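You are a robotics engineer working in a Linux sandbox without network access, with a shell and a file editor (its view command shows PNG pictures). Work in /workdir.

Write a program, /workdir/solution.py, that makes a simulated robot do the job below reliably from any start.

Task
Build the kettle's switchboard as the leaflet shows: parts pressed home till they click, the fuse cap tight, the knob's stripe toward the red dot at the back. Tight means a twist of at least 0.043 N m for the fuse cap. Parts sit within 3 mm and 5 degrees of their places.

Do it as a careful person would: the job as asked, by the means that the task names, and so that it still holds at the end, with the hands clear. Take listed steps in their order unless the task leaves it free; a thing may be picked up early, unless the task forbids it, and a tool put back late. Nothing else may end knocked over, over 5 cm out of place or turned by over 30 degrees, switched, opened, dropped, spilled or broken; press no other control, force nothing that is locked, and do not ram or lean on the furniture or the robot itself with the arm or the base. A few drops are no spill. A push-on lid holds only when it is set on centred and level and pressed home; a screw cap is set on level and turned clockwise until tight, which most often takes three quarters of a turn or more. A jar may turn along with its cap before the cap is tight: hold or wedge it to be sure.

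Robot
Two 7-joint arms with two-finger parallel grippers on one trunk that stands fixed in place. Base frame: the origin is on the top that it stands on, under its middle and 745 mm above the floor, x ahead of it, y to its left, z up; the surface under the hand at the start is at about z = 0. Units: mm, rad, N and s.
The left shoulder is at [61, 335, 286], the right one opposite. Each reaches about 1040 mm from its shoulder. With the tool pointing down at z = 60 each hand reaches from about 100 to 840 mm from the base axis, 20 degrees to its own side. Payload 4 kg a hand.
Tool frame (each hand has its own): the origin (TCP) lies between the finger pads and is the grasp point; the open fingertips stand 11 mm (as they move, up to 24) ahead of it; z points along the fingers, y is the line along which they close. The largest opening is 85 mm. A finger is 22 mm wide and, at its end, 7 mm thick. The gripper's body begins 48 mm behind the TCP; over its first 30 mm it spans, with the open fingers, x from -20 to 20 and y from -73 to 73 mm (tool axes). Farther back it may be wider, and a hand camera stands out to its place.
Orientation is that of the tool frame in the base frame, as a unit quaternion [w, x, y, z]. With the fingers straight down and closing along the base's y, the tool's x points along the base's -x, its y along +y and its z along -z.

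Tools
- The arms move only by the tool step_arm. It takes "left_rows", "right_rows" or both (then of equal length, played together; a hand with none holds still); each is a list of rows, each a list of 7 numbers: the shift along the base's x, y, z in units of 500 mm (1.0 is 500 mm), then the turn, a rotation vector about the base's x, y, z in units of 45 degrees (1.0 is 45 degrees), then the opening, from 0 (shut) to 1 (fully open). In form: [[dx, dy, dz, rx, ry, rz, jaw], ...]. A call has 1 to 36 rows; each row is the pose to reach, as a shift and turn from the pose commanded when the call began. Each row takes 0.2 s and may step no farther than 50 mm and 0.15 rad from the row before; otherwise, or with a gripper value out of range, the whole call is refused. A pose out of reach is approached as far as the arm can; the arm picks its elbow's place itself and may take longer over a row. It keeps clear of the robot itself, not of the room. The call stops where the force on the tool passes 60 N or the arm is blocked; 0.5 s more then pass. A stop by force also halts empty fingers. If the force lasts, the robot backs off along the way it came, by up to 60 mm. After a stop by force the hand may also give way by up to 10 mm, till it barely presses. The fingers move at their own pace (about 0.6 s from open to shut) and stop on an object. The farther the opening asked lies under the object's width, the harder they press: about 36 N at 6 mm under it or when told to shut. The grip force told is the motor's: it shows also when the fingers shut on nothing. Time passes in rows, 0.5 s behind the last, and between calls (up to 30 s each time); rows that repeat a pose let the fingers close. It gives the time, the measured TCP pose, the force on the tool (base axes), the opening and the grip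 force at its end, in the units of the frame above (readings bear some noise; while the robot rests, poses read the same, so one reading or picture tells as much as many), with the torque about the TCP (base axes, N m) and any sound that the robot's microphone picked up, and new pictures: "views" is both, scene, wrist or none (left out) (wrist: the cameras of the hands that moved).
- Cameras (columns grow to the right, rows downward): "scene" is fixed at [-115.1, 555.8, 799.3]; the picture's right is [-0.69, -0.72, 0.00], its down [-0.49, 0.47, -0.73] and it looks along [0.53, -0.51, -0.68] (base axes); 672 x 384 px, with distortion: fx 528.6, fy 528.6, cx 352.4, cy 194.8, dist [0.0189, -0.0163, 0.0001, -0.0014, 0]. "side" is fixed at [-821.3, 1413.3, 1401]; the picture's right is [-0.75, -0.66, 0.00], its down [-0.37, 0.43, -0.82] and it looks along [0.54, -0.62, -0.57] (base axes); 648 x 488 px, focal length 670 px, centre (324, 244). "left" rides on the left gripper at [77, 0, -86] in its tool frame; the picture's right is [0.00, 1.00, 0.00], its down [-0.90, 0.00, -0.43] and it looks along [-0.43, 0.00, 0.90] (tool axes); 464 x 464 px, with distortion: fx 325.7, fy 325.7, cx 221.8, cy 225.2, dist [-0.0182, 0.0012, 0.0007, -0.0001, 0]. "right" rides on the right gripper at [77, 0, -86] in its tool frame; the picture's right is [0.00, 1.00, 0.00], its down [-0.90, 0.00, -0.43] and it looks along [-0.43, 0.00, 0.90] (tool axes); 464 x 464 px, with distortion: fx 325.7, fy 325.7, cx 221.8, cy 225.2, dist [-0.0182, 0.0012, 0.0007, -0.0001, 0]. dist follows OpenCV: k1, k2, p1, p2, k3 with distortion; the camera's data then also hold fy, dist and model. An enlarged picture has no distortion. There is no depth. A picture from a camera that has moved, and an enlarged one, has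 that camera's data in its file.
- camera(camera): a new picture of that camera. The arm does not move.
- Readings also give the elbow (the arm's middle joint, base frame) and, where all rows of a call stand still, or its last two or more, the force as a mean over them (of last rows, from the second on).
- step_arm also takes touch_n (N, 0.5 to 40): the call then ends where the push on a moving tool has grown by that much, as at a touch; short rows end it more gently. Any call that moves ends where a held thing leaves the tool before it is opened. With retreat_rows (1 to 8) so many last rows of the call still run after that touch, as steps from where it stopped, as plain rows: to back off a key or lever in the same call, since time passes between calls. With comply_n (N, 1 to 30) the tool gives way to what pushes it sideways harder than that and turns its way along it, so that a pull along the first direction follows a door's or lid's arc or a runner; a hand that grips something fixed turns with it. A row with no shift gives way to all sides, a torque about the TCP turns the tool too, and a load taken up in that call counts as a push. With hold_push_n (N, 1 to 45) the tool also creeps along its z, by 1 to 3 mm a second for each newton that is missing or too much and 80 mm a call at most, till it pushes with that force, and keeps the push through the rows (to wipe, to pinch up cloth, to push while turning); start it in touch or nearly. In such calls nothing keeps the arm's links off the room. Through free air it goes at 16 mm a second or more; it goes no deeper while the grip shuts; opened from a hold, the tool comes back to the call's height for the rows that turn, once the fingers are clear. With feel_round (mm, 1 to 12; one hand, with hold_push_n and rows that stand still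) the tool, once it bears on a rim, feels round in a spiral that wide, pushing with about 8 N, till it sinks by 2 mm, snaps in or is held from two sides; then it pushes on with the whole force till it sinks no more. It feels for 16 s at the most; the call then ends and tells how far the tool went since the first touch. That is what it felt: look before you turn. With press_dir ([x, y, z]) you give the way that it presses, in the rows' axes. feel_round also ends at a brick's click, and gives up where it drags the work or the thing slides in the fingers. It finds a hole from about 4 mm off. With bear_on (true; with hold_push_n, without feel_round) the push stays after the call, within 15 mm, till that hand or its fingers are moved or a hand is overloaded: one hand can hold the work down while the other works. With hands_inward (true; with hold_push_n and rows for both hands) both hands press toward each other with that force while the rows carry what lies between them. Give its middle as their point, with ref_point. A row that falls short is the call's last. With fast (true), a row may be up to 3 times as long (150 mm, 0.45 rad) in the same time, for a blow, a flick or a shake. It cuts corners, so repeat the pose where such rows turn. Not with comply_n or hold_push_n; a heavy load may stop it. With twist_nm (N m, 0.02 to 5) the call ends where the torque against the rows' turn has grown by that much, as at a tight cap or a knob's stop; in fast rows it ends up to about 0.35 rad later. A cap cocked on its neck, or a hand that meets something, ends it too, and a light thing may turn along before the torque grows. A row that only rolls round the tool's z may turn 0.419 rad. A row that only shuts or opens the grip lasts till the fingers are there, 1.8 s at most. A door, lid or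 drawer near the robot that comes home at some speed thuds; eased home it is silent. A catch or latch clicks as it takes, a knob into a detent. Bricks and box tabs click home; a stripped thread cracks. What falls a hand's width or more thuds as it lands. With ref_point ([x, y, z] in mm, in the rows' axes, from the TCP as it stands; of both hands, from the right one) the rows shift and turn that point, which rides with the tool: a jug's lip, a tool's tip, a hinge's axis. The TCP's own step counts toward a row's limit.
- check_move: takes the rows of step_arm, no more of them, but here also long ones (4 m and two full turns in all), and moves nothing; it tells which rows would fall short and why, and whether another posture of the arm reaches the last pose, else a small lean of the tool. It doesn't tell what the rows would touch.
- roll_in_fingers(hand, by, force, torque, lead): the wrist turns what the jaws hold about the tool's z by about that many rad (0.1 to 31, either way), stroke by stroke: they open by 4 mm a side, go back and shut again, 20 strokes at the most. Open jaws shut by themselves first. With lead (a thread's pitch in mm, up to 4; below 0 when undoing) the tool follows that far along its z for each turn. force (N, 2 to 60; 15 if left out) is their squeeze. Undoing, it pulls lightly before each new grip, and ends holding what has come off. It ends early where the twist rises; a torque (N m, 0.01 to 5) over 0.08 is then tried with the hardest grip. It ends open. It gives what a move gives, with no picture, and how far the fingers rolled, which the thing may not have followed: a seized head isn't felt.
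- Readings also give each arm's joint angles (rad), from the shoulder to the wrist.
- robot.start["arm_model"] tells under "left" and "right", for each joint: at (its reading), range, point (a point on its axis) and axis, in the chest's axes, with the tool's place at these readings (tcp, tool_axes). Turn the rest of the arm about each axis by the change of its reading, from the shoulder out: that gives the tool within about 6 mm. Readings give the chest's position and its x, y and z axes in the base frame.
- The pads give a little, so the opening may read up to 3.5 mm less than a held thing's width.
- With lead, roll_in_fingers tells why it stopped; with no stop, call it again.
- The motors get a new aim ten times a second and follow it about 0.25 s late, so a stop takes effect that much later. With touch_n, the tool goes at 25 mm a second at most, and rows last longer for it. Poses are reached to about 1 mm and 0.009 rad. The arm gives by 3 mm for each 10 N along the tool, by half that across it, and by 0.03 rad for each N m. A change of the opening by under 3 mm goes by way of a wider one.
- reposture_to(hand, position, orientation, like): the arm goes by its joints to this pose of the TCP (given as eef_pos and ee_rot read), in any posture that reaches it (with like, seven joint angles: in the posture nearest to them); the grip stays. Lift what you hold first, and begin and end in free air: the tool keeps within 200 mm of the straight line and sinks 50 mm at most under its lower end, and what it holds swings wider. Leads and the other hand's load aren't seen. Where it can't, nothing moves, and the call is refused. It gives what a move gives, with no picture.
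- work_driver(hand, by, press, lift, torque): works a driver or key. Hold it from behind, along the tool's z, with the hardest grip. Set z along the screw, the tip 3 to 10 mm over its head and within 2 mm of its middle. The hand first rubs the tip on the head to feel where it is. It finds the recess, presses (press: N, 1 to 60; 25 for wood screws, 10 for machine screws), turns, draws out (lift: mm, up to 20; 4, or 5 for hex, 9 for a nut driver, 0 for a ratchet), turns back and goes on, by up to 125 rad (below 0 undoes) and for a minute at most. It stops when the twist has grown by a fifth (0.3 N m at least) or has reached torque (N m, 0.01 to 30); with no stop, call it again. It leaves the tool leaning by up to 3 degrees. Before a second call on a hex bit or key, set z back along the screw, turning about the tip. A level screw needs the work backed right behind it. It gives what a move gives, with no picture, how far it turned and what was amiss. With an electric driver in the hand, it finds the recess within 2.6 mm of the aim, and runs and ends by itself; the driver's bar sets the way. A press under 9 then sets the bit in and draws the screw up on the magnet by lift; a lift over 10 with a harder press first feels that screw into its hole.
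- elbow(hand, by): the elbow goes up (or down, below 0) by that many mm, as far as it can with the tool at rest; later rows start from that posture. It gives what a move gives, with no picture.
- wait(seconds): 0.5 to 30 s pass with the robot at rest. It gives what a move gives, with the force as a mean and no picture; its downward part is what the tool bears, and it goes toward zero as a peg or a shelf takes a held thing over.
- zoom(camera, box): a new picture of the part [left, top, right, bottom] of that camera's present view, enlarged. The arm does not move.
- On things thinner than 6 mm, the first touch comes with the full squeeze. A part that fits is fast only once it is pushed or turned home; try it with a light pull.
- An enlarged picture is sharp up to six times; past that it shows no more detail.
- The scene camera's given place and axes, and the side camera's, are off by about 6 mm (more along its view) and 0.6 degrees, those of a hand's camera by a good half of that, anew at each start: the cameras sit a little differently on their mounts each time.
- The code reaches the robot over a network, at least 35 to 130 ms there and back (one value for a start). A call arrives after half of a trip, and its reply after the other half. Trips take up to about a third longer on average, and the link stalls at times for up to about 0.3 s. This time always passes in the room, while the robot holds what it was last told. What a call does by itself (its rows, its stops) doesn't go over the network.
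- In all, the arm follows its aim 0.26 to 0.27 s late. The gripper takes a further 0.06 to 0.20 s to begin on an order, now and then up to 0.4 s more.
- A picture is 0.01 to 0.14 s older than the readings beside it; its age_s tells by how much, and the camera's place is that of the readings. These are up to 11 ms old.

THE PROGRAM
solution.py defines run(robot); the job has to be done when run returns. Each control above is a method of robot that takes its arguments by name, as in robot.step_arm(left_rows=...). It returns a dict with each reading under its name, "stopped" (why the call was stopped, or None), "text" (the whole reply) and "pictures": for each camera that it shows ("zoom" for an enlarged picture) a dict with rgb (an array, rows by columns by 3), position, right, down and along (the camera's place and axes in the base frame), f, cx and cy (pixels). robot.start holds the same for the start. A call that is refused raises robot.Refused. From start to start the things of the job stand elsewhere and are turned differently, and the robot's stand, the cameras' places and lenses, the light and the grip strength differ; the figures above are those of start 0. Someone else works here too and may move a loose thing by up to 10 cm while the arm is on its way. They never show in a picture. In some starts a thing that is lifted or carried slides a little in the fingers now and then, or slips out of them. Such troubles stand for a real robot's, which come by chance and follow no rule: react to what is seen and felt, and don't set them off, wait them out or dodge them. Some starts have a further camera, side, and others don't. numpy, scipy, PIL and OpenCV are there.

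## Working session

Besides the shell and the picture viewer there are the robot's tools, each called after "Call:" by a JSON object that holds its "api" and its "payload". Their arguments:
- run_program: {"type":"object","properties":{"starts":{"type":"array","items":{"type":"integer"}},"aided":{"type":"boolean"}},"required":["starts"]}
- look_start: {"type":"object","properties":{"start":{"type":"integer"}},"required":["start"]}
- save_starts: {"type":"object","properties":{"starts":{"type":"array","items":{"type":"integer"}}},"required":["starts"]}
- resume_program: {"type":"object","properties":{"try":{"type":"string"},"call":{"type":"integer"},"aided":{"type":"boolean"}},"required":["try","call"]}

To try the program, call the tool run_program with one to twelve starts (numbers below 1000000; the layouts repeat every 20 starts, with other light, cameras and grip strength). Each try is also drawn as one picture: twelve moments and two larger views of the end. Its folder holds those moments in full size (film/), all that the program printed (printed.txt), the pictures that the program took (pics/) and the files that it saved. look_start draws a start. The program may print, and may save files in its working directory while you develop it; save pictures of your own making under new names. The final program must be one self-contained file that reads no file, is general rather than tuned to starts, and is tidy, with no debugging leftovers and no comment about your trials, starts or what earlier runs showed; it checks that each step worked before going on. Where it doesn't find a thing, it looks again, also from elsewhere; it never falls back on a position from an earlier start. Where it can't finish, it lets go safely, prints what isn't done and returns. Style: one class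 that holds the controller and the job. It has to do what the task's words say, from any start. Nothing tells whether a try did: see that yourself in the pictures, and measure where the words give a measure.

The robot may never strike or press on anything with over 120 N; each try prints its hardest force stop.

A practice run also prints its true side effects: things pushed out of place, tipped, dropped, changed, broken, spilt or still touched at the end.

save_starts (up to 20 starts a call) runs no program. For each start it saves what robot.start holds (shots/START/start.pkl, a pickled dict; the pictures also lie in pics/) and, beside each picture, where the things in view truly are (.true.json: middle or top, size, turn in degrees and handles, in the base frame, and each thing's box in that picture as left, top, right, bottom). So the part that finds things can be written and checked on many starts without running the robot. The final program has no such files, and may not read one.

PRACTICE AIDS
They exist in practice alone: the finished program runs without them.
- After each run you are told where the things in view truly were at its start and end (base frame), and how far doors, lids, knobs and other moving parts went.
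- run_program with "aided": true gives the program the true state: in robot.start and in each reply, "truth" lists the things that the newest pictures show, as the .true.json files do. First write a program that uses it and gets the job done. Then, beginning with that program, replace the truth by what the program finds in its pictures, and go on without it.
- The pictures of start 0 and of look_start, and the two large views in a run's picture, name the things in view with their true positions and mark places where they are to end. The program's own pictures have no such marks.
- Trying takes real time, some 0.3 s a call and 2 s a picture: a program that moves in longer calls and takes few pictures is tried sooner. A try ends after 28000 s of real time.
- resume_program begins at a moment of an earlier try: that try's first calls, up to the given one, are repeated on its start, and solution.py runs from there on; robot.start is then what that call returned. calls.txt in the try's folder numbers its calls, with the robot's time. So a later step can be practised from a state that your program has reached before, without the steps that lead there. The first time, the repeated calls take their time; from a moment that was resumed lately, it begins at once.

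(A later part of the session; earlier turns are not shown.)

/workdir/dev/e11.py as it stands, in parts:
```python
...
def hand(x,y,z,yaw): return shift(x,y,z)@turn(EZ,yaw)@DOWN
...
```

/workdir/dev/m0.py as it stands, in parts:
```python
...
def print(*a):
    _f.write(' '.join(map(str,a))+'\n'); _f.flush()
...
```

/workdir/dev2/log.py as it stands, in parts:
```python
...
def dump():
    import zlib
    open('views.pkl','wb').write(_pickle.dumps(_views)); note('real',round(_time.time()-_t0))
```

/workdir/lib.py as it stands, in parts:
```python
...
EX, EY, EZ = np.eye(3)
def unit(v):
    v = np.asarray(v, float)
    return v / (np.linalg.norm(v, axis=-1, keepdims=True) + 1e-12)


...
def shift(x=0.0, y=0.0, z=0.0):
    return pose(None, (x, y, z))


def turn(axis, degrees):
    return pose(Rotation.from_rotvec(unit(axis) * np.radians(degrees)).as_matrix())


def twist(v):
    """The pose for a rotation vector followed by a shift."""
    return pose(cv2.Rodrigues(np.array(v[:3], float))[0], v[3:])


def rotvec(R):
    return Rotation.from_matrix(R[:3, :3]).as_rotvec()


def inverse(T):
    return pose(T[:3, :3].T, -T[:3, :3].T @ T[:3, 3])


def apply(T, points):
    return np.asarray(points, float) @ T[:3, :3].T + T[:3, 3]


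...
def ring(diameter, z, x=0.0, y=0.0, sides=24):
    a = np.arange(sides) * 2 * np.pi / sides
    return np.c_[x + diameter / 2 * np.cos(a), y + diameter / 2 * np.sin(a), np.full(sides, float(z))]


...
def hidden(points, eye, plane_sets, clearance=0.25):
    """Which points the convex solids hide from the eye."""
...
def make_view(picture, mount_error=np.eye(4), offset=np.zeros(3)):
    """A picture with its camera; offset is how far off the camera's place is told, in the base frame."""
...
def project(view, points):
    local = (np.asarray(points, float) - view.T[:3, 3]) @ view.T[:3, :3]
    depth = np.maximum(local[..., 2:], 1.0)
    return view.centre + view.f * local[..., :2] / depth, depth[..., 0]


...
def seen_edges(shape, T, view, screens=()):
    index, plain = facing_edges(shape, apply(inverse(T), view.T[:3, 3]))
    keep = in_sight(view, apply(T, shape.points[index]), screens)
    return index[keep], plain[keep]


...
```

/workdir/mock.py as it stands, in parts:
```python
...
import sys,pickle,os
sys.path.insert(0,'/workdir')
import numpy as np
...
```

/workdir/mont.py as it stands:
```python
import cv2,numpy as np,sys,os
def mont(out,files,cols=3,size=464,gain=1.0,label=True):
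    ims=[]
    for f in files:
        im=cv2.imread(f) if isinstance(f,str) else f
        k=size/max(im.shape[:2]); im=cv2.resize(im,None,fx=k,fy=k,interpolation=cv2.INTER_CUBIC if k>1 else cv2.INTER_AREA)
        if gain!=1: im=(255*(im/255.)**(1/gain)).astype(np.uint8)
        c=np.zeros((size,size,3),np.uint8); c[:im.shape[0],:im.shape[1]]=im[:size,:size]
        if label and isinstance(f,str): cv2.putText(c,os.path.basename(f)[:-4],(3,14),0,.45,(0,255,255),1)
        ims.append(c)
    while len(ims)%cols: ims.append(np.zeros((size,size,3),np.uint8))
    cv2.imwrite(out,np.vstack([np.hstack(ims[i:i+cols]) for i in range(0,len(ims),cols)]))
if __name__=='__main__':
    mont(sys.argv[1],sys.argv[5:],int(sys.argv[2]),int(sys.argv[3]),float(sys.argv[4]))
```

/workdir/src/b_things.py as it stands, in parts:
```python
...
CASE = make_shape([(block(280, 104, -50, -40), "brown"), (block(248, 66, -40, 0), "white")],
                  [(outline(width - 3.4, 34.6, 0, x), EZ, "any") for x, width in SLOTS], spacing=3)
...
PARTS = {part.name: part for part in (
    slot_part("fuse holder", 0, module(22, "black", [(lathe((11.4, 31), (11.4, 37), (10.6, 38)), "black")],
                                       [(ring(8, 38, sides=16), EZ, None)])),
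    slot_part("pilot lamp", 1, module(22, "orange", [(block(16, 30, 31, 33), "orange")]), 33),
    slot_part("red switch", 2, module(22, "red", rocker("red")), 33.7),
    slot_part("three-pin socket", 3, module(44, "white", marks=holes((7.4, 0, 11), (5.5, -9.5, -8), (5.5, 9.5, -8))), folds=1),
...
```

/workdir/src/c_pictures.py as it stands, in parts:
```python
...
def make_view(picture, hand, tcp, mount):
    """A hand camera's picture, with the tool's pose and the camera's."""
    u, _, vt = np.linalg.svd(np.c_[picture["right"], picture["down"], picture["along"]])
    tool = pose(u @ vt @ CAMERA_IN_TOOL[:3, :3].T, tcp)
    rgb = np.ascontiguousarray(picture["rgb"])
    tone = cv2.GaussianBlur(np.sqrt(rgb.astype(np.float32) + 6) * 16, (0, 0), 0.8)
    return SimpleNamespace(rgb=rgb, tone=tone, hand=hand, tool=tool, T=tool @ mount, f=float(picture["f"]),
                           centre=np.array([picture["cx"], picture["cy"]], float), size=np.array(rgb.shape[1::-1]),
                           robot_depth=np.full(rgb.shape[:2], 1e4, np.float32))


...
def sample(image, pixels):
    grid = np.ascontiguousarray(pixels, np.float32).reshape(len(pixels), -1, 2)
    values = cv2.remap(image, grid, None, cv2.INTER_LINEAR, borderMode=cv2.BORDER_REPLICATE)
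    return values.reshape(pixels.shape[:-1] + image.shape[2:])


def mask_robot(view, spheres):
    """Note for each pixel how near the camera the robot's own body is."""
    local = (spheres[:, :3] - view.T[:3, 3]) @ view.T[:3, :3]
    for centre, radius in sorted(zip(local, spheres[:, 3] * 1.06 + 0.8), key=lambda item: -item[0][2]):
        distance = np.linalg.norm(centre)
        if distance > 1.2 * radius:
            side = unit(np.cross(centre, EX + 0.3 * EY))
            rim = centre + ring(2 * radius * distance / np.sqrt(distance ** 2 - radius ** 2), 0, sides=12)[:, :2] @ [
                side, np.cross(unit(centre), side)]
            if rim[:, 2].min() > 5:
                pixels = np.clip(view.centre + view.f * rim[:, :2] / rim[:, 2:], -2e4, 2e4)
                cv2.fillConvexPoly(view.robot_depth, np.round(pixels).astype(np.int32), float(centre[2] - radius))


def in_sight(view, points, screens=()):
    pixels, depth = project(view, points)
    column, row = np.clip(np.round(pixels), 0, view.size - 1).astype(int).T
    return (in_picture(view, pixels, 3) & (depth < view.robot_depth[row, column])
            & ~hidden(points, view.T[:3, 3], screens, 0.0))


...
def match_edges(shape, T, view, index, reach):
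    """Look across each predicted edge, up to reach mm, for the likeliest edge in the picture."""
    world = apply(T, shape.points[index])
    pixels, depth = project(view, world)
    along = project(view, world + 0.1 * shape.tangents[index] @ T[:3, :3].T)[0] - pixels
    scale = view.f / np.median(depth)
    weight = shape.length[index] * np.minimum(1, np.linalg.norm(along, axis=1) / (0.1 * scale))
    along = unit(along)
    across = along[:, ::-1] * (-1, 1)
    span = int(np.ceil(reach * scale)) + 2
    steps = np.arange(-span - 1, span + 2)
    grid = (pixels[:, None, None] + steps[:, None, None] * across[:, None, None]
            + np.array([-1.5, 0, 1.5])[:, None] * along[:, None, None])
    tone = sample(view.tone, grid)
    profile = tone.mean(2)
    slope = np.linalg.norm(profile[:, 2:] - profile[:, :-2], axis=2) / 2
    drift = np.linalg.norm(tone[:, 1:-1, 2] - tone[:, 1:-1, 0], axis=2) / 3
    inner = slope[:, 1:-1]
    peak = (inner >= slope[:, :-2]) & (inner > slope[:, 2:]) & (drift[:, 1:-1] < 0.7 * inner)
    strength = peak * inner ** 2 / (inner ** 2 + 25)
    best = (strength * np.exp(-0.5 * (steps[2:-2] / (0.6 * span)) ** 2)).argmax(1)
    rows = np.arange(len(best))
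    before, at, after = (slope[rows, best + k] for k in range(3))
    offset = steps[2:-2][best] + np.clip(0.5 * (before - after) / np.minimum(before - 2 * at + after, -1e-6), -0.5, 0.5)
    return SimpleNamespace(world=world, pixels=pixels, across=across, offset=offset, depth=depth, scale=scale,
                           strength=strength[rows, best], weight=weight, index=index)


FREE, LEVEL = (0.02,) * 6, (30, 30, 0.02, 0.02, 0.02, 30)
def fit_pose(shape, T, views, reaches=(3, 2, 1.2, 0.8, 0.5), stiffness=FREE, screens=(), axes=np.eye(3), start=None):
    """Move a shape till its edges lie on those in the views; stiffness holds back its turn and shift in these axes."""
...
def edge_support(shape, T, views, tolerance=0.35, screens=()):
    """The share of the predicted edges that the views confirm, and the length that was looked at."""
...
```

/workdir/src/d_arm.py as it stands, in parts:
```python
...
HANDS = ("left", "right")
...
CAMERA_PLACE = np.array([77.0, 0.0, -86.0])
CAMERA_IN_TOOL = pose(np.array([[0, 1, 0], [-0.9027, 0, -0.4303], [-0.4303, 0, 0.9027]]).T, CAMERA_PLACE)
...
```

```bash
cd /workdir; grep -c "NO WAY\|REFUSED\|out of reach" runs/018*/log.txt | tr '\n' ' '; grep -h real runs/018*/log.txt | tr '\n' ' '; grep -v zoom runs/018_start37/log.txt | cut -c1-200; du -sh runs/018_start22; df -h . | tail -1
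cat > dbg.py <<'E'
import sys,pickle,glob,time
src=''.join(open(f).read()+'\n\n' for f in sorted(glob.glob('/workdir/src/[a-x]*.py')))+''.join(open(f).read() for f in sorted(glob.glob('/workdir/src/y*.py')))
open('/workdir/lib.py','w').write(src)
sys.path.insert(0,'/workdir')
from lib import *
from mont import mont
np.set_printoptions(precision=3,suppress=True,linewidth=170)
def overlay(view,items,k=2,gain=1.3,label=None):
    im=cv2.resize((255*(view.rgb[:,:,::-1]/255.)**(1/gain)).astype(np.uint8),None,fx=k,fy=k,interpolation=cv2.INTER_CUBIC)
    for shape,T in items:
        idx,rim=seen_edges(shape,T,view)
        uv,_=project(view,apply(T,shape.points[idx]))
        for p in uv: cv2.circle(im,(int(((p[0]+.5)*k-.5)*16),int(((p[1]+.5)*k-.5)*16)),int(8*k+8),(255,0,255),-1,cv2.LINE_AA,4)
    if label: cv2.putText(im,label,(4,int(28*k)),0,.9*k,(0,255,255),int(2*k))
    return im
def records(run): return pickle.load(open(f'/workdir/runs/{run}/views.pkl','rb'))
def view_of(e,mount=None):
    v=make_view(e['pic'],e['hand'],e['tcp'],e['mount'] if mount is None else mount[e['hand']])
    v.robot_depth=cv2.resize(e['depth'],tuple(v.size.tolist()),interpolation=cv2.INTER_NEAREST).astype(np.float32); v.e=e
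    return v
def truths(R):
    d={}
    for e in R:
        for t in e['truth'] or []: d.setdefault(t['name'],t)
    return d
DATA=[22,24,27,28,30,31,32,33,34,35,37,39]
E
cat > /tmp/t.py <<'E'
import sys; sys.path.insert(0,'/workdir')
from dbg import *
ims=[]
for e in records('018_start37'):
    if e['point'] is None:
        v=view_of(e); im=overlay(v,[],1,1); m=(v.robot_depth<5000).astype(np.uint8); im[cv2.morphologyEx(m,cv2.MORPH_GRADIENT,np.ones((2,2)))>0]=(255,255,0); ims.append(im)
mont('/tmp/m.png',ims,4,400)
E
python3 /tmp/t.py
```

```text
runs/018_start22/log.txt:0 runs/018_start24/log.txt:0 runs/018_start27/log.txt:0 runs/018_start28/log.txt:0 runs/018_start30/log.txt:0 runs/018_start31/log.txt:0 runs/018_start32/log.txt:0 runs/018_start33/log.txt:0 runs/018_start34/log.txt:0 runs/018_start35/log.txt:0 runs/018_start37/log.txt:0 runs/018_start39/log.txt:0 real 131 real 135 real 149 real 137 real 140 real 145 real 134 real 151 real 133 real 121 real 149 real 131 #1 t=0.9 cpu=0.0 step left 1 job<_run_code  p=[442.8, 121.6, 329.8] F=[-0.3, -0.2, -0.7] M=[0.0, 0.03, 0.0] w=85.4 q=[0.1, 0.4, -0.5, 1.4, 0.2, 1.4, 2.5] 
#2 t=1.9 cpu=0.0 step right 2 job<_run_code  p=[478.9, -371.5, 330.1] F=[-1.1, -0.1, -0.9] M=[0.02, 0.01, 0.0] w=85.2 q=[0.6, 0.4, 1.1, 1.5, -0.3, 1.5, -2.7] 
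#3 t=7.1 cpu=0.3 step left 20 travel<visit  p=[403.1, 347.1, 319.7] F=[0.1, -0.6, -0.2] M=[0.05, -0.08, 0.0] w=85.4 q=[-0.2, -0.2, -0.1, 2.0, -0.1, 0.9, 0.5] 
#4 t=8.3 cpu=0.0 step left 3 travel<visit  p=[395.7, 380.4, 319.7] F=[-0.3, -0.3, -1.3] M=[-0.05, 0.02, 0.02] w=85.4 q=[-0.3, -0.2, -0.1, 2.1, -0.2, 0.8, 0.3] 
#9 t=14.1 cpu=0.2 step right 20 travel<visit  p=[407.9, -413.5, 320.1] F=[0.7, 1.1, -0.1] M=[-0.01, 0.0, -0.02] w=85.2 q=[0.7, -0.3, 0.9, 2.0, 0.2, 0.9, -0.3] 
#10 t=15.3 cpu=0.0 step right 3 travel<visit  p=[396.0, -419.8, 318.6] F=[0.3, 0.3, 0.4] M=[0.01, 0.01, 0.0] w=85.2 q=[0.8, -0.4, 0.9, 2.1, 0.3, 0.9, -0.1] 
#16 t=19.4 cpu=0.1 step left 6 travel<visit  p=[396.8, 120.9, 318.9] F=[-1.0, -0.5, 1.3] M=[0.01, 0.01, 0.03] w=85.4 q=[-0.2, 0.0, -1.0, 1.9, 0.4, 1.0, -1.0] 
#25 t=23.9 cpu=0.1 step right 6 travel<visit  p=[397.1, -160.4, 318.4] F=[0.0, -1.1, -0.7] M=[0.01, -0.04, 0.03] w=85.2 q=[0.8, -0.1, 0.2, 2.0, 0.4, 0.9, -0.9] 
#31 t=27.2 cpu=0.1 step left 4 travel<visit  p=[223.4, 121.8, 342.9] F=[1.0, 1.0, 0.0] M=[0.02, -0.01, -0.01] w=85.4 q=[-0.2, -0.2, -0.9, 1.8, -0.1, 1.4, -0.7] 
#37 t=30.5 cpu=0.1 step right 4 travel<visit  p=[221.2, -162.0, 341.4] F=[0.4, 0.3, 0.0] M=[0.01, 0.02, 0.01] w=85.2 q=[1.0, -0.2, 0.1, 1.9, 0.0, 1.4, -0.8] 
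#44 t=33.7 cpu=0.1 step left 6 travel<visit  p=[223.7, 381.8, 341.0] F=[-0.2, -0.6, -0.7] M=[0.0, -0.01, -0.03] w=85.4 q=[-0.3, -0.3, 0.0, 2.0, 0.0, 1.5, 0.3] 
#48 t=38.9 cpu=0.1 repo right 0 swing<travel  p=[223.5, -419.6, 343.7] F=[-0.3, -0.1, 0.2] M=[0.02, 0.03, -0.04] w=85.2 q=[-0.4, -0.3, 0.1, 2.0, 0.0, 1.5, 0.4] 
#55 t=44.3 cpu=0.1 step left 13 travel<visit  p=[313.4, -158.7, 203.5] F=[-0.2, 0.0, -0.5] M=[0.02, 0.01, 0.01] w=85.4 q=[0.7, 0.8, -0.7, 1.3, 0.5, 1.3, -1.4] 
#57 t=47.7 cpu=0.1 step left 12 travel<visit  p=[330.0, -161.7, 184.2] F=[0.3, 0.4, 0.1] M=[0.01, -0.01, -0.01] w=85.4 q=[0.6, 0.9, -1.0, 1.2, 0.8, 1.4, 0.0] 
#59 t=52.2 cpu=0.1 step left 14 travel<job  p=[330.0, 450.2, 301.6] F=[0.2, -0.4, 0.2] M=[-0.02, 0.0, -0.02] w=85.4 q=[-1.2, 0.0, -0.7, 1.9, 0.0, 1.3, 0.4] 
#60 t=55.2 cpu=0.1 step right 7 travel<visit  p=[311.3, -163.8, 204.7] F=[-0.5, 0.6, -0.6] M=[-0.03, 0.03, -0.01] w=85.2 q=[0.0, 0.2, -0.6, 2.1, 0.1, 0.9, -0.7] 
#62 t=59.3 cpu=0.1 step right 12 travel<visit  p=[330.2, -156.9, 183.7] F=[-0.1, 0.6, -0.1] M=[-0.01, 0.01, 0.05] w=85.2 q=[-0.2, 0.3, -0.9, 2.1, 0.3, 0.9, 0.6] 
#64 t=62.7 cpu=0.1 step right 12 travel<job  p=[329.6, -450.6, 299.5] F=[-0.3, -0.7, -0.4] M=[0.07, 0.04, 0.01] w=85.2 q=[-0.8, 0.0, -0.4, 1.9, -0.0, 1.3, 0.4] 
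real 149
51M	runs/018_start22
/dev/vda        252G  2.6G   79G   4% /
```

View /tmp/m.png

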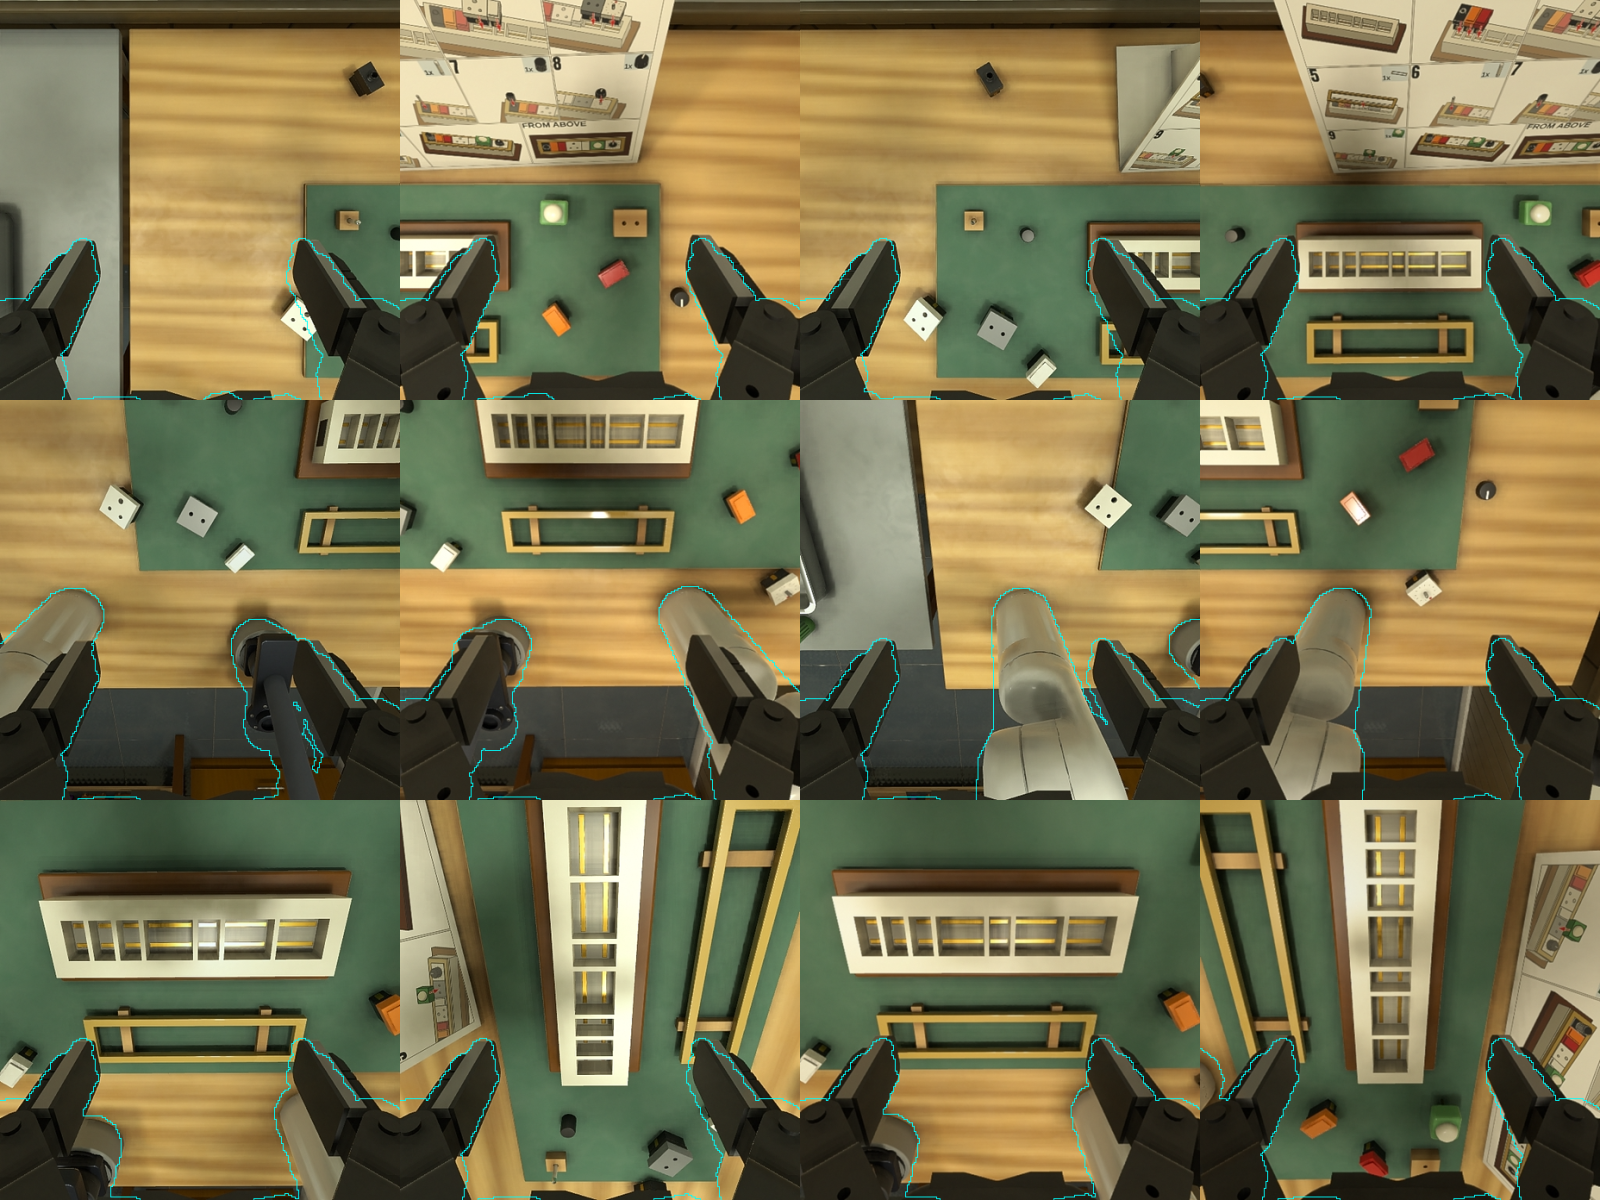

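```bash
cd /workdir && python3 - <<'E'
p='src/c_pictures.py'; s=open(p).read()
s=s.replace('''    """Note for each pixel how near the camera the robot's own body is."""
''','''    """Note for each pixel how near the camera the robot's own body is."""
    view.robot_depth[max(0, int(view.centre[1] + 0.58 * view.f)):] = 0
''')
s+='''

def best_fit(shape, guesses, views, reaches, stiffness=FREE, screens=()):
    """Of the fits from several guesses the one that the views confirm best, and how well."""
    fits = [fit_pose(shape, T, views, reaches[:3], stiffness, screens) for T in guesses]
    T = max(fits, key=lambda T: edge_support(shape, T, views, reaches[2], screens)[0])
    T = fit_pose(shape, T, views, reaches[2:], stiffness, screens)
    return T, edge_support(shape, T, views, reaches[-1], screens)[0]


def around(T, step):
    return [shift(step * i, step * k) @ T for i, k in ((0, 0), (1, 1), (1, -1), (-1, 1), (-1, -1))]


def calibrate(views, mounts, case):
    """The cameras' mounts and the pose of the case that agree with all these views of it."""
    seen = []
    for view in views:
        T, support = best_fit(CASE, around(case, 5), [view], (8, 5, 3, 2, 1.2, 0.8, 0.6), (8, 8, 0.1, 0.02, 0.02, 0.1))
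        index, plain = seen_edges(CASE, T, view)
        if support > 0.3 and len(index) > 100:
            seen.append((view, match_edges(CASE, T, view, index, 0.6), np.sqrt(plain)))

    def unpack(p):
        return ({hand: mounts[hand] @ twist(p[6 * i:6 * i + 6] / (100, 100, 100, 1, 1, 1)) for i, hand in enumerate(HANDS)},
                case @ shift(*p[12:14]) @ turn(EZ, p[14]))

    def errors(p):
        new_mounts, new_case = unpack(p)
        parts = [0.02 * p]
        for view, m, plain in seen:
            moved = SimpleNamespace(T=view.tool @ new_mounts[view.hand], f=view.f, centre=view.centre)
            miss = ((project(moved, apply(new_case, CASE.points[m.index]))[0] - m.pixels) * m.across).sum(1) - m.offset
            parts.append(miss / m.scale * plain * np.sqrt(m.strength * m.weight / 3))
        return np.concatenate(parts)

    rough = least_squares(errors, np.zeros(15)).x
    return *unpack(least_squares(errors, rough, loss="soft_l1", f_scale=0.2).x), [view.hand for view, _, _ in seen]
'''
open(p,'w').write(s)
E
cat > /tmp/cal.py <<'E'
import sys; sys.path.insert(0,'/workdir')
from dbg import *
out={}
for s in DATA:
    R=records(f'018_start{s}'); t=truths(R); c=t['switchboard case']['centre']; case=shift(c[0],c[1],59)@turn(EZ,-90)
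    V=[view_of(e) for e in R]
    near=[v for v in V[-4:]]; far=[v for v in V if v.e['size']==320 and np.linalg.norm(v.e['point']-c)<20]
    t0=time.time(); M,C,used=calibrate(near+far,dict.fromkeys(HANDS,CAMERA_IN_TOOL),case); dt=time.time()-t0
    out[s]=(M,C)
    d=lambda M:' '.join(str(np.r_[np.degrees(rotvec(inverse(CAMERA_IN_TOOL)@M[h])),(inverse(CAMERA_IN_TOOL)@M[h])[:3,3]].round(2)) for h in HANDS)
    res=[]
    for v in near+far:
        v.T=v.tool@M[v.hand]; T=fit_pose(CASE,C,[v],(1.5,1,.6),(30,30,.02,.02,.02,.02)); res.append((inverse(C)@T)[:3,3])
    print(s,len(far),len(used),round(dt,1),d(M),'case',(C[:3,3]-case[:3,3]).round(2),round(np.degrees(rotvec(inverse(case)@C))[2],2),'res',np.abs(res).max(0).round(2))
    M2,C2,_=calibrate([view_of(v.e) for v in near],dict.fromkeys(HANDS,CAMERA_IN_TOOL),case); print('     near only',d(M2),(C2[:3,3]-case[:3,3]).round(2))
pickle.dump(out,open('/tmp/cal.pkl','wb'))
E
python3 /tmp/cal.py
```

```text
22 2 6 1.6 [ 0.38 -0.11 -0.43 -1.05 -0.25  7.09] [-0.18 -0.34  0.08 -0.   -2.81 -1.82] case [-0.25  0.11  0.  ] -0.01 res [0.36 0.22 0.61]
     near only [ 0.37  0.02 -0.7  -1.39 -0.25  7.09] [ 0.15 -0.19 -0.13 -0.52 -1.49 -1.58] [-0.27  0.14  0.  ]
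24 2 6 2.2 [-0.16  0.08  0.08 -1.01  1.89 -5.4 ] [-0.23  0.5   0.15 -3.84  2.32  6.57] case [0.07 0.42 0.  ] 0.14 res [0.47 0.12 0.88]
     near only [ 0.07 -0.12  0.28 -0.21  2.88 -5.12] [-0.03  0.15  0.47 -2.68  3.1   6.77] [0.04 0.38 0.  ]
27 2 6 1.7 [-0.12  0.2   0.03  4.13  0.07 -2.88] [ 0.37 -0.16 -0.24  1.41 -0.6  -4.06] case [0.24 0.21 0.  ] 0.13 res [0.32 0.26 0.67]
     near only [-0.22  0.74 -1.17  2.4  -0.46 -2.86] [ 0.24  0.72 -1.48 -1.72 -1.2  -4.04] [0.26 0.4  0.  ]
28 2 6 1.7 [ 0.07  0.12  0.26 -2.6   2.78  0.25] [ 0.53  0.34 -0.12  0.09  2.65 -2.07] case [ 0.24 -0.    0.  ] 0.02 res [0.48 0.2  0.86]
     near only [ 0.19  0.11 -0.02 -2.35  3.33  0.46] [ 0.48  0.39 -0.33 -0.04  2.41 -2.08] [0.2  0.06 0.  ]
30 3 7 2.8 [-0.07  0.06  0.05  2.34  0.19 -7.66] [-0.08  0.1   0.17 -1.96 -2.9  -0.87] case [-0.09  0.14  0.  ] -0.05 res [0.1  0.19 0.29]
     near only [-0.04  0.2  -0.3   1.95  0.35 -7.59] [-0.18  0.35 -0.13 -2.92 -3.37 -0.77] [-0.13  0.21  0.  ]
31 3 7 2.3 [ 0.11 -0.16  0.03 -2.21 -2.31 -4.32] [-0.09  0.1  -0.29 -0.77 -1.89 -2.06] case [ 0.11 -0.27  0.  ] -0.04 res [0.35 0.26 1.37]
     near only [ 0.06 -0.42  0.65 -1.37 -2.59 -4.08] [-0.4  -0.16  0.23  0.08 -3.15 -2.12] [ 0.07 -0.39  0.  ]
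32 2 6 1.6 [ 0.11 -0.16 -0.05  1.42  3.56  4.98] [ 0.16 -0.51  0.06 -3.29  2.38 -0.36] case [ 0.18 -0.18  0.  ] -0.03 res [0.28 0.15 0.69]
     near only [ 0.01 -0.35  0.19  2.08  3.14  5.05] [ 0.21 -0.56  0.32 -3.26  2.6  -0.26] [ 0.14 -0.24  0.  ]
33 3 7 1.5 [-0.06  0.72 -0.26 -0.22  0.73  3.21] [ 0.38  0.22  0.18 -1.72  2.96 -1.29] case [ 0.03 -0.07  0.  ] 0.0 res [0.43 0.25 1.61]
     near only [-0.05  0.66 -0.53  0.19  0.77  3.39] [ 0.2   0.46 -0.04 -2.66  2.18 -1.27] [-0.   -0.06  0.  ]
34 2 6 1.8 [ 0.19  0.06  0.23 -3.07 -0.1   6.85] [ 0.33 -0.1  -0.02  0.86  0.01  5.04] case [-0.29 -0.01  0.  ] -0.04 res [0.38 0.24 0.33]
     near only [ 0.23  0.19 -0.32 -3.28  0.15  7.01] [ 0.29  0.39 -0.46 -1.01 -0.19  5.15] [-0.36  0.09  0.  ]
35 2 6 1.7 [ 0.12 -0.15 -0.12 -2.31  2.5  -2.99] [-0.   -0.15  0.08 -1.07  1.03 -7.72] case [0.05 0.13 0.  ] -0.05 res [0.24 0.34 0.32]
     near only [ 0.1  -0.47  0.01 -1.04  2.4  -2.91] [-0.36 -0.11  0.26 -1.34 -0.53 -7.97] [0.01 0.12 0.  ]
37 3 7 2.5 [-0.17 -0.26  0.23 -1.39  0.54  1.65] [-0.14  0.56  0.16 -2.06  2.29 -2.48] case [-0.15  0.    0.  ] -0.04 res [1.53 0.54 2.77]
     near only [-0.22 -0.43  0.45 -0.77  0.31  1.68] [-0.1   0.42  0.37 -1.63  2.45 -2.37] [-0.18 -0.05  0.  ]
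39 3 7 1.3 [ 0.1   0.1  -0.16  0.93  1.94 -3.85] [-0.04 -0.04  0.24 -0.51 -0.86 11.22] case [-0.11 -0.01  0.  ] -0.02 res [0.14 0.1  0.23]
     near only [-0.11  0.31 -0.59  0.27  1.04 -3.96] [-0.05  0.38 -0.2  -1.95 -0.91 11.28] [-0.13  0.07  0.  ]
```

```bash
cd /workdir && cat > /tmp/t.py <<'E'
import sys; sys.path.insert(0,'/workdir')
from dbg import *
R=records('018_start37')
for h in ('right',):
  for e in R:
    if e['hand']==h:
        v=view_of(e); print(e['n'],e['time'],e['size'],(np.array(e['pic']['position'])-apply(v.tool,CAMERA_PLACE)).round(2),np.array(e['pic']['position']),np.array(e['pic']['along']),e['pic']['age_s'])
E
python3 /tmp/t.py
```

```text
11 15.3 None [-0.33 -1.06  0.94] [ 429.2 -420.8  430. ] [-0.009 -0.    -1.   ] 0.025
12 15.3 90 [-0.33 -1.16  0.94] [ 429.2 -421.   430. ] [-0.009  0.    -1.   ] 0.035
13 15.3 90 [-0.32 -1.11  1.04] [ 429.2 -421.   430.1] [-0.009  0.001 -1.   ] 0.044
14 15.3 90 [-0.33 -1.1   1.04] [ 429.2 -421.   430.1] [-0.009  0.001 -1.   ] 0.021
15 15.3 90 [-0.33 -1.11  1.04] [ 429.2 -421.   430.1] [-0.009  0.001 -1.   ] 0.027
26 23.9 None [-0.01 -0.75  1.34] [ 430.6 -161.3  430.2] [-0.009  0.001 -1.   ] 0.046
27 23.9 320 [-0.12 -0.77  1.24] [ 430.5 -161.3  430.1] [-0.009  0.001 -1.   ] 0.049
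28 23.9 90 [-0.13 -0.79  1.24] [ 430.5 -161.3  430.1] [-0.009  0.001 -1.   ] 0.029
29 23.9 90 [-0.13 -0.79  1.24] [ 430.5 -161.3  430.1] [-0.009  0.001 -1.   ] 0.022
30 23.9 320 [-0.13 -0.79  1.24] [ 430.5 -161.3  430.1] [-0.009  0.001 -1.   ] 0.025
38 30.5 None [-0.04 -0.94  1.34] [ 298.1 -163.   428.8] [-0.43   0.    -0.903] 0.019
39 30.5 90 [-0.13 -0.94  1.33] [ 298.  -163.   428.8] [-0.429  0.    -0.903] 0.042
40 30.5 90 [-0.12 -1.04  1.32] [ 298.  -163.1  428.8] [-0.429  0.    -0.903] 0.045
41 30.5 90 [-0.11 -1.02  1.32] [ 298.  -163.1  428.8] [-0.429  0.    -0.903] 0.025
42 30.5 320 [-0.1  -1.01  1.41] [ 298.  -163.1  428.9] [-0.429  0.001 -0.903] 0.048
43 30.5 320 [-0.1  -1.01  1.41] [ 298.  -163.1  428.9] [-0.429  0.001 -0.903] 0.038
49 38.9 None [-0.26 -0.82  1.37] [ 300.1 -420.5  431.2] [-0.429  0.    -0.903] 0.043
50 38.9 90 [-0.26 -0.85  1.47] [ 300.1 -420.5  431.3] [-0.429  0.    -0.903] 0.023
51 38.9 90 [-0.16 -0.85  1.47] [ 300.2 -420.5  431.3] [-0.429  0.    -0.903] 0.05
52 38.9 90 [-0.16 -0.85  1.47] [ 300.2 -420.5  431.3] [-0.429  0.    -0.903] 0.04
53 38.9 320 [-0.17 -0.84  1.38] [ 300.2 -420.5  431.2] [-0.429  0.    -0.903] 0.049
54 38.9 90 [-0.17 -0.84  1.38] [ 300.2 -420.5  431.2] [-0.429  0.    -0.903] 0.049
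61 55.2 None [-0.16 -0.83  1.37] [ 388.  -164.7  292.2] [-0.429  0.    -0.903] 0.036
63 59.3 None [ 0.1  -1.    1.39] [330.3 -80.8 271. ] [ 0.    -0.431 -0.902] 0.039
```

```bash
cd /workdir && cat > /tmp/t.py <<'E'
import sys; sys.path.insert(0,'/workdir')
from dbg import *
from collections import defaultdict
cal=pickle.load(open('/tmp/cal.pkl','rb')); G=defaultdict(lambda:defaultdict(list))
for s in DATA:
    R=records(f'018_start{s}'); M,C=cal[s]; c=C[:3,3]
    V=[view_of(e,M) for e in R[-4:]]+[view_of(e,M) for e in R if e['size']==320 and np.linalg.norm(e['point'][:2]-c[:2])<20]
    for k,v in enumerate(V):
        idx,pl=seen_edges(CASE,C,v); m=match_edges(CASE,C,v,idx,1.0)
        for i,j in enumerate(idx):
            if m.strength[i]<.4: continue
            t=CASE.tangents[j]; P=CASE.points[j]
            if abs(t[2])>.5: continue
            n=np.array([0,1,0]) if abs(t[0])>.5 else np.array([1,0,0])
            key=('y' if n[1] else 'x',round(float(P@n),1),round(P[2]))
            d=(project(v,apply(C,P+n*.1))[0]-m.pixels[i])@m.across[i]/.1
            G[key][['y180','L90','y180','R90','far'][min(k,4)] if k not in(1,3) else v.hand[0]+'90'].append(m.offset[i]/d)
for key in sorted(G): print(key,{k:(round(np.median(x),2),len(x)) for k,x in sorted(G[key].items())})
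R=records('018_start27'); M,C=cal[27]
mont('/tmp/m.png',[overlay(view_of(e,M),[(CASE,C)],2) for e in R[-2:]],2,928)
E
python3 /tmp/t.py | sed 's/np.float64//g'
```

```text
('x', -140.0, -50) {'far': ((0.74), 230)}
('x', -140.0, -40) {'far': ((-0.1), 537), 'l90': ((-1.19), 75), 'y180': ((-0.57), 146)}
('x', -124.0, -40) {'far': ((0.57), 165)}
('x', -124.0, 0) {'far': ((-0.13), 462), 'l90': ((0.08), 264), 'y180': ((-0.03), 528)}
('x', -110.1, 0) {'far': ((0.15), 258), 'l90': ((0.6), 144), 'r90': ((0.15), 120), 'y180': ((0.31), 288)}
('x', -91.5, 0) {'far': ((-0.12), 269), 'l90': ((-0.03), 143), 'r90': ((-0.01), 144), 'y180': ((-0.08), 288)}
('x', -87.5, 0) {'far': ((0.11), 259), 'l90': ((0.55), 144), 'r90': ((0.22), 144), 'y180': ((0.27), 288)}
('x', -68.9, 0) {'far': ((-0.17), 281), 'l90': ((-0.05), 143), 'r90': ((-0.29), 144), 'y180': ((-0.1), 288)}
('x', -64.9, 0) {'far': ((0.09), 270), 'l90': ((0.42), 144), 'r90': ((0.13), 134), 'y180': ((0.23), 288)}
('x', -46.3, 0) {'far': ((-0.2), 298), 'l90': ((-0.06), 144), 'r90': ((-0.12), 144), 'y180': ((-0.1), 288)}
('x', -42.3, 0) {'far': ((0.09), 280), 'l90': ((0.31), 144), 'r90': ((0.15), 142), 'y180': ((0.22), 288)}
('x', -1.7, 0) {'far': ((-0.13), 328), 'l90': ((-0.11), 144), 'r90': ((-0.21), 144), 'y180': ((-0.06), 288)}
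('x', 2.3, 0) {'far': ((0.1), 312), 'l90': ((0.11), 144), 'r90': ((0.05), 144), 'y180': ((0.04), 287)}
('x', 20.9, 0) {'far': ((-0.18), 330), 'l90': ((-0.16), 144), 'r90': ((-0.26), 144), 'y180': ((-0.15), 288)}
('x', 24.9, 0) {'far': ((0.09), 326), 'l90': ((0.08), 144), 'r90': ((0.01), 144), 'y180': ((0.07), 224)}
('x', 65.5, 0) {'far': ((-0.15), 259), 'l90': ((-0.15), 142), 'r90': ((-0.29), 144), 'y180': ((-0.19), 288)}
('x', 69.5, 0) {'far': ((0.12), 247), 'l90': ((-0.02), 144), 'r90': ((-0.03), 144), 'y180': ((0.06), 285)}
('x', 110.1, 0) {'far': ((-0.19), 240), 'l90': ((-0.21), 132), 'r90': ((-0.44), 144), 'y180': ((-0.21), 288)}
('x', 124.0, -40) {'far': ((-1.0), 71)}
('x', 124.0, 0) {'far': ((0.12), 458), 'r90': ((0.01), 264), 'y180': ((0.07), 528)}
('x', 140.0, -50) {'far': ((-0.62), 162)}
('x', 140.0, -40) {'far': ((0.2), 540), 'r90': ((0.83), 65), 'y180': ((0.44), 152)}
('y', -52.0, -40) {'far': ((-0.07), 2005), 'l90': ((-0.21), 1039), 'r90': ((-0.2), 1037), 'y180': ((-0.6), 2214)}
('y', -33.0, -40) {'far': ((-0.17), 58)}
('y', -33.0, 0) {'far': ((-0.04), 1776), 'l90': ((-0.09), 955), 'r90': ((-0.12), 959), 'y180': ((-0.15), 1992)}
('y', -17.3, 0) {'far': ((0.29), 1497), 'l90': ((0.4), 787), 'r90': ((0.56), 789), 'y180': ((0.31), 1584)}
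('y', 17.3, 0) {'far': ((-0.02), 1644), 'l90': ((-0.29), 791), 'r90': ((-0.33), 787), 'y180': ((-0.06), 1541)}
('y', 33.0, -40) {'far': ((-0.67), 1545), 'y180': ((-0.34), 1983)}
('y', 33.0, 0) {'far': ((0.58), 1737), 'l90': ((0.15), 955), 'r90': ((0.2), 959), 'y180': ((0.19), 1991)}
('y', 52.0, -50) {'far': ((-0.13), 614), 'y180': ((0.1), 2231)}
('y', 52.0, -40) {'far': ((0.26), 1718), 'l90': ((0.12), 1038), 'r90': ((-0.04), 1036), 'y180': ((0.43), 2207)}
```

View /tmp/m.png

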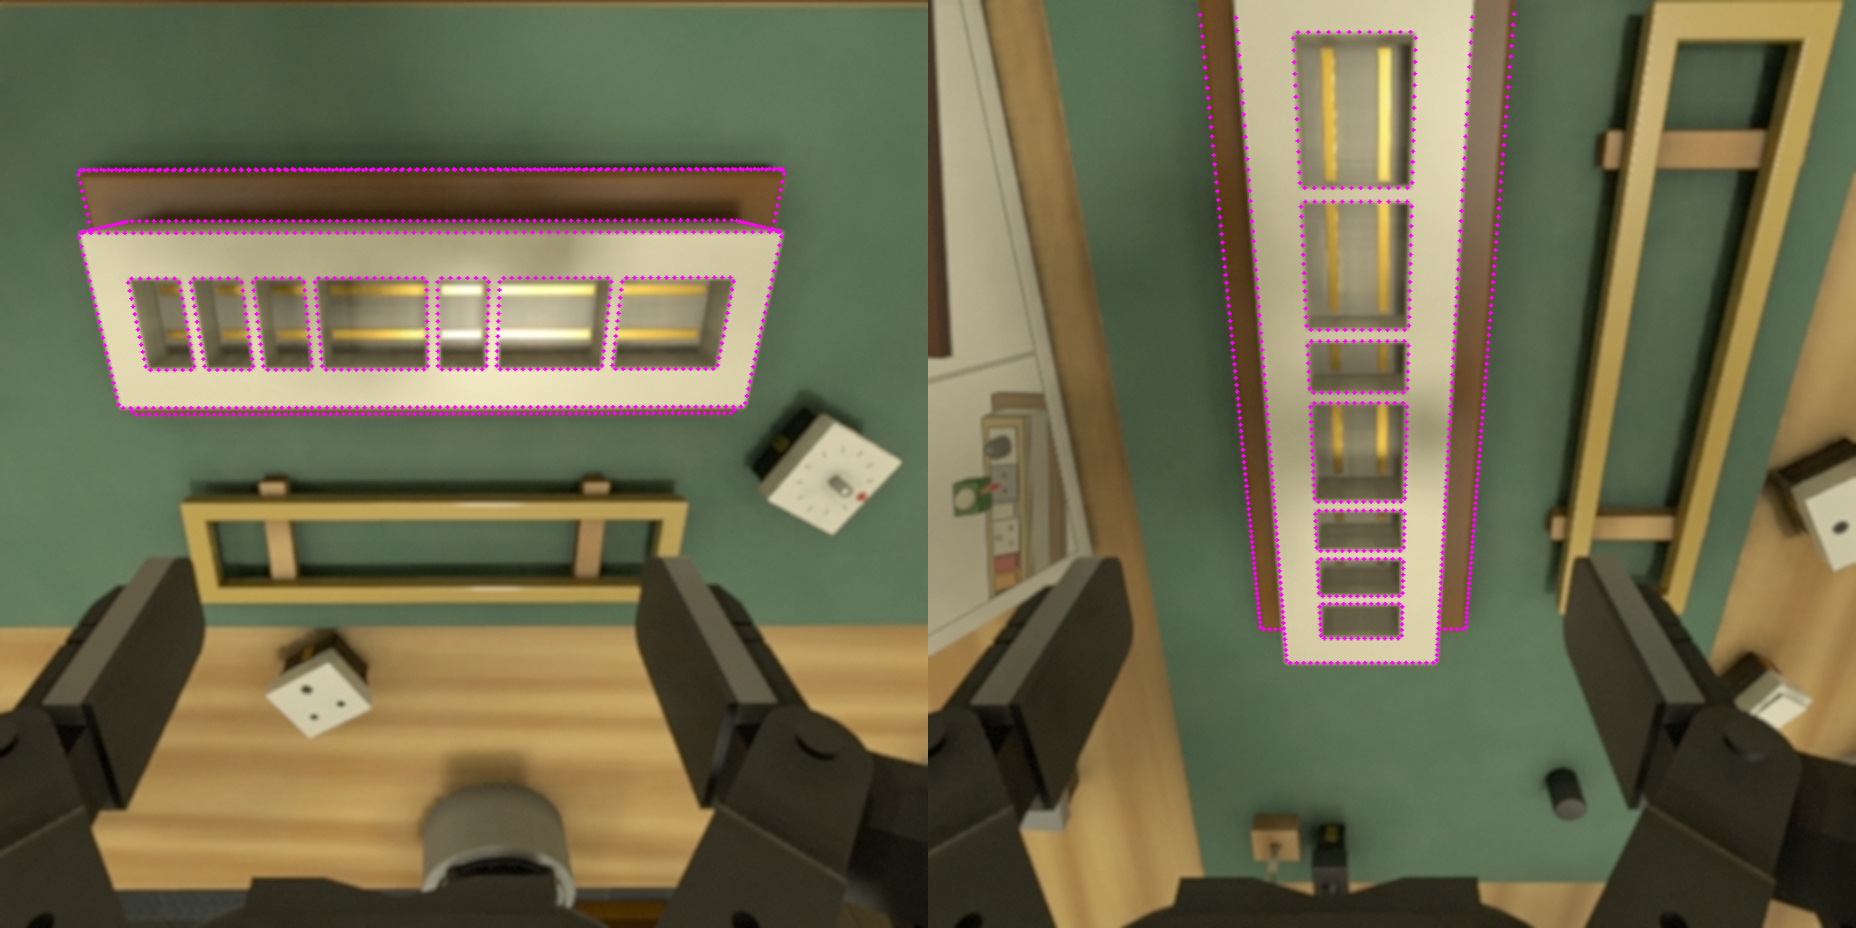

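```bash
cd /workdir && python3 - <<'E'
p='src/c_pictures.py'; s=open(p).read()
s=s.replace("tone = cv2.GaussianBlur(np.sqrt(rgb.astype(np.float32) + 6) * 16, (0, 0), 0.8)","tone = cv2.GaussianBlur(rgb.astype(np.float32), (0, 0), 0.8)")
s=s.replace('''    strength = peak * inner ** 2 / (inner ** 2 + 25)
''','''    contrast = inner ** 2 * 64 / (profile[:, 2:-2].mean(2) + 6)
    strength = peak * contrast / (contrast + 25)
''')
open(p,'w').write(s)
E
python3 /tmp/cal.py | grep -v near | cut -c1-170; cat > /tmp/col.py <<'E'
import sys; sys.path.insert(0,'/workdir')
from dbg import *
from collections import defaultdict
cal=pickle.load(open('/tmp/cal.pkl','rb')); D=[]; ims=[]; POSES={}
for s in DATA:
    R=records(f'018_start{s}'); M,C=cal[s]; t=truths(R); V=[view_of(e,M) for e in R]
    ref={}
    for h in HANDS:
        v=[v for v in V[-4:] if v.hand==h][0]
        P=apply(C,[(x,y,0) for x in range(-110,111,10) for y in(-25,25)]); w=np.median(sample(v.tone,project(v,P)[0]),0)
        px=np.vstack([v.tone[::4,::4].reshape(-1,3) for v in V if v.hand==h and v.e['point'] is None]); g=px[(px[:,1]>1.12*px[:,0])&(px[:,1]>1.1*px[:,2])&(px[:,1]>40)]
        ref[h]=(w,np.median(g,0))
    print(s,*[x.round() for h in HANDS for x in ref[h]])
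    for n,part in PARTS.items():
        if n not in t or t[n]['tilt']>1: continue
        c=t[n]['centre']; T=shift(c[0],c[1],t[n]['foot_top_z'][0])@turn(EZ,t[n]['yaw'])
        vs=[v for v in V if v.e['point'] is not None and np.linalg.norm(v.e['point']-c)<14]
        if not vs: continue
        T2=fit_pose(part.shape,T,vs,(2,1.2,.8,.5),(30,30,30 if part.is_round else .02,.02,.02,30)); POSES[s,n]=T2
        for v in vs:
            sh=part.shape; eye=apply(inverse(T2),v.T[:3,3]); rays=unit(eye-sh.skin)
            ok=((rays*sh.normals).sum(1)>.25)&~hidden(sh.skin,eye,sh.planes)&in_sight(v,apply(T2,sh.skin))
            if ok.sum()>5:
                px=sample(v.tone,project(v,apply(T2,sh.skin[ok]))[0])
                D.append((s,n,v.hand,sh.colour[ok],px,ref[v.hand],(rays*sh.normals).sum(1)[ok]))
            if n!='cover frame':
                P=ring(75,T2[2,3],c[0],c[1],60); ok=in_sight(v,P)
                if ok.sum()>5: D.append((s,'bg',v.hand,np.full(ok.sum(),9),sample(v.tone,project(v,P[ok])[0]),ref[v.hand],np.ones(ok.sum())))
pickle.dump(D,open('/tmp/col.pkl','wb')); pickle.dump(POSES,open('/tmp/poses.pkl','wb'))
im=np.full((900,1800,3),255,np.uint8); col=[(0,0,0),(255,0,255),(128,128,128),(0,0,255),(0,140,255),(0,220,0),(0,220,220),(0,0,0),(0,0,0),(255,200,0)]
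rng=np.random.default_rng(0)
for i in rng.permutation(len(D)):
    s,n,h,c,px,(w,m),cs=D[i]; L=np.log(px+6)-np.log(m+6)
    a=L[:,0]-L[:,1]; b=L[:,1]-L[:,2]; l=L.mean(1)
    for k in rng.permutation(len(c))[:40]:
        if c[k]==9 and n!='bg': continue
        cv2.circle(im,(int(150+a[k]*350),int(650-b[k]*400)),1,col[c[k]],-1); cv2.circle(im,(int(1050+a[k]*350),int(350-l[k]*280)),1,col[c[k]],-1)
cv2.imwrite('/tmp/m.png',im)
E
python3 /tmp/col.py
```

```text
22 2 6 1.6 [ 0.41 -0.11 -0.43 -1.07 -0.12  6.99] [-0.16 -0.34  0.08  0.02 -2.72 -1.85] case [-0.22  0.11  0.  ] -0.01 res [0.39 0.27 0.6 ]
24 2 6 1.7 [-0.11  0.1   0.09 -1.09  2.13 -5.43] [-0.21  0.5   0.15 -3.84  2.42  6.51] case [0.09 0.42 0.  ] 0.13 res [0.38 0.16 0.7 ]
27 2 6 1.7 [-0.09  0.2   0.05  4.15  0.1  -3.29] [ 0.31 -0.13 -0.18  1.24 -0.8  -4.12] case [0.26 0.15 0.  ] 0.06 res [0.33 0.12 1.07]
28 2 6 1.8 [ 0.09  0.12  0.26 -2.62  2.94  0.15] [ 0.56  0.35 -0.13  0.07  2.79 -2.21] case [0.25 0.   0.  ] 0.02 res [0.29 0.12 0.65]
30 3 7 2.4 [-0.08  0.09  0.05  2.24  0.15 -7.68] [-0.07  0.11  0.17 -2.   -2.82 -0.95] case [-0.06  0.14  0.  ] -0.05 res [0.12 0.07 0.33]
31 3 7 1.8 [ 0.12 -0.17  0.03 -2.19 -2.2  -4.39] [-0.13  0.08 -0.29 -0.67 -2.04 -2.19] case [ 0.15 -0.25  0.  ] -0.04 res [0.37 0.26 1.28]
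32 2 6 1.4 [ 0.12 -0.13 -0.05  1.3   3.64  4.95] [ 0.18 -0.51  0.05 -3.29  2.45 -0.41] case [ 0.2  -0.17  0.  ] -0.03 res [0.14 0.08 0.36]
33 3 7 1.8 [-0.06  0.72 -0.26 -0.2   0.72  3.16] [ 0.37  0.22  0.18 -1.75  2.93 -1.4 ] case [ 0.07 -0.09  0.  ] -0.0 res [0.3  0.17 1.13]
34 2 6 1.8 [ 0.19  0.05  0.21 -3.03 -0.09  6.81] [ 0.37 -0.1  -0.04  0.84  0.22  4.93] case [-0.26  0.01  0.  ] -0.03 res [0.28 0.18 0.31]
35 2 6 1.4 [ 0.14 -0.16 -0.13 -2.3   2.58 -3.06] [ 0.04 -0.13  0.07 -1.16  1.25 -7.89] case [0.08 0.13 0.  ] -0.05 res [0.23 0.13 0.36]
37 3 7 2.1 [-0.17 -0.25  0.22 -1.42  0.55  1.65] [-0.13  0.56  0.15 -2.06  2.29 -2.5 ] case [-0.12  0.01  0.  ] -0.04 res [1.47 0.49 2.62]
39 3 7 2.0 [ 0.1   0.1  -0.16  0.94  1.96 -3.94] [-0.04 -0.05  0.24 -0.49 -0.86 11.21] case [-0.09 -0.01  0.  ] -0.02 res [0.18 0.08 0.23]
22 [209. 196. 158.] [68. 87. 63.] [189. 173. 135.] [68. 85. 60.]
24 [213. 214. 170.] [ 73. 100.  72.] [203. 190. 144.] [63. 81. 55.]
27 [203. 192. 147.] [63. 80. 55.] [179. 163. 124.] [59. 73. 50.]
28 [180. 177. 144.] [60. 82. 60.] [190. 187. 147.] [61. 82. 59.]
30 [197. 200. 166.] [67. 94. 71.] [189. 173. 134.] [60. 75. 52.]
31 [242. 232. 187.] [ 77. 100.  72.] [237. 218. 173.] [ 81. 101.  73.]
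32 [215. 206. 161.] [66. 86. 61.] [184. 160. 120.] [66. 78. 53.]
33 [172. 167. 137.] [59. 79. 59.] [221. 208. 165.] [70. 90. 65.]
34 [214. 208. 163.] [69. 91. 64.] [197. 185. 139.] [59. 76. 51.]
35 [209. 199. 163.] [68. 87. 65.] [227. 219. 180.] [72. 94. 70.]
37 [220. 218. 179.] [ 79. 107.  79.] [213. 200. 158.] [ 78. 100.  72.]
39 [204. 193. 150.] [66. 85. 59.] [205. 191. 147.] [71. 90. 64.]
```

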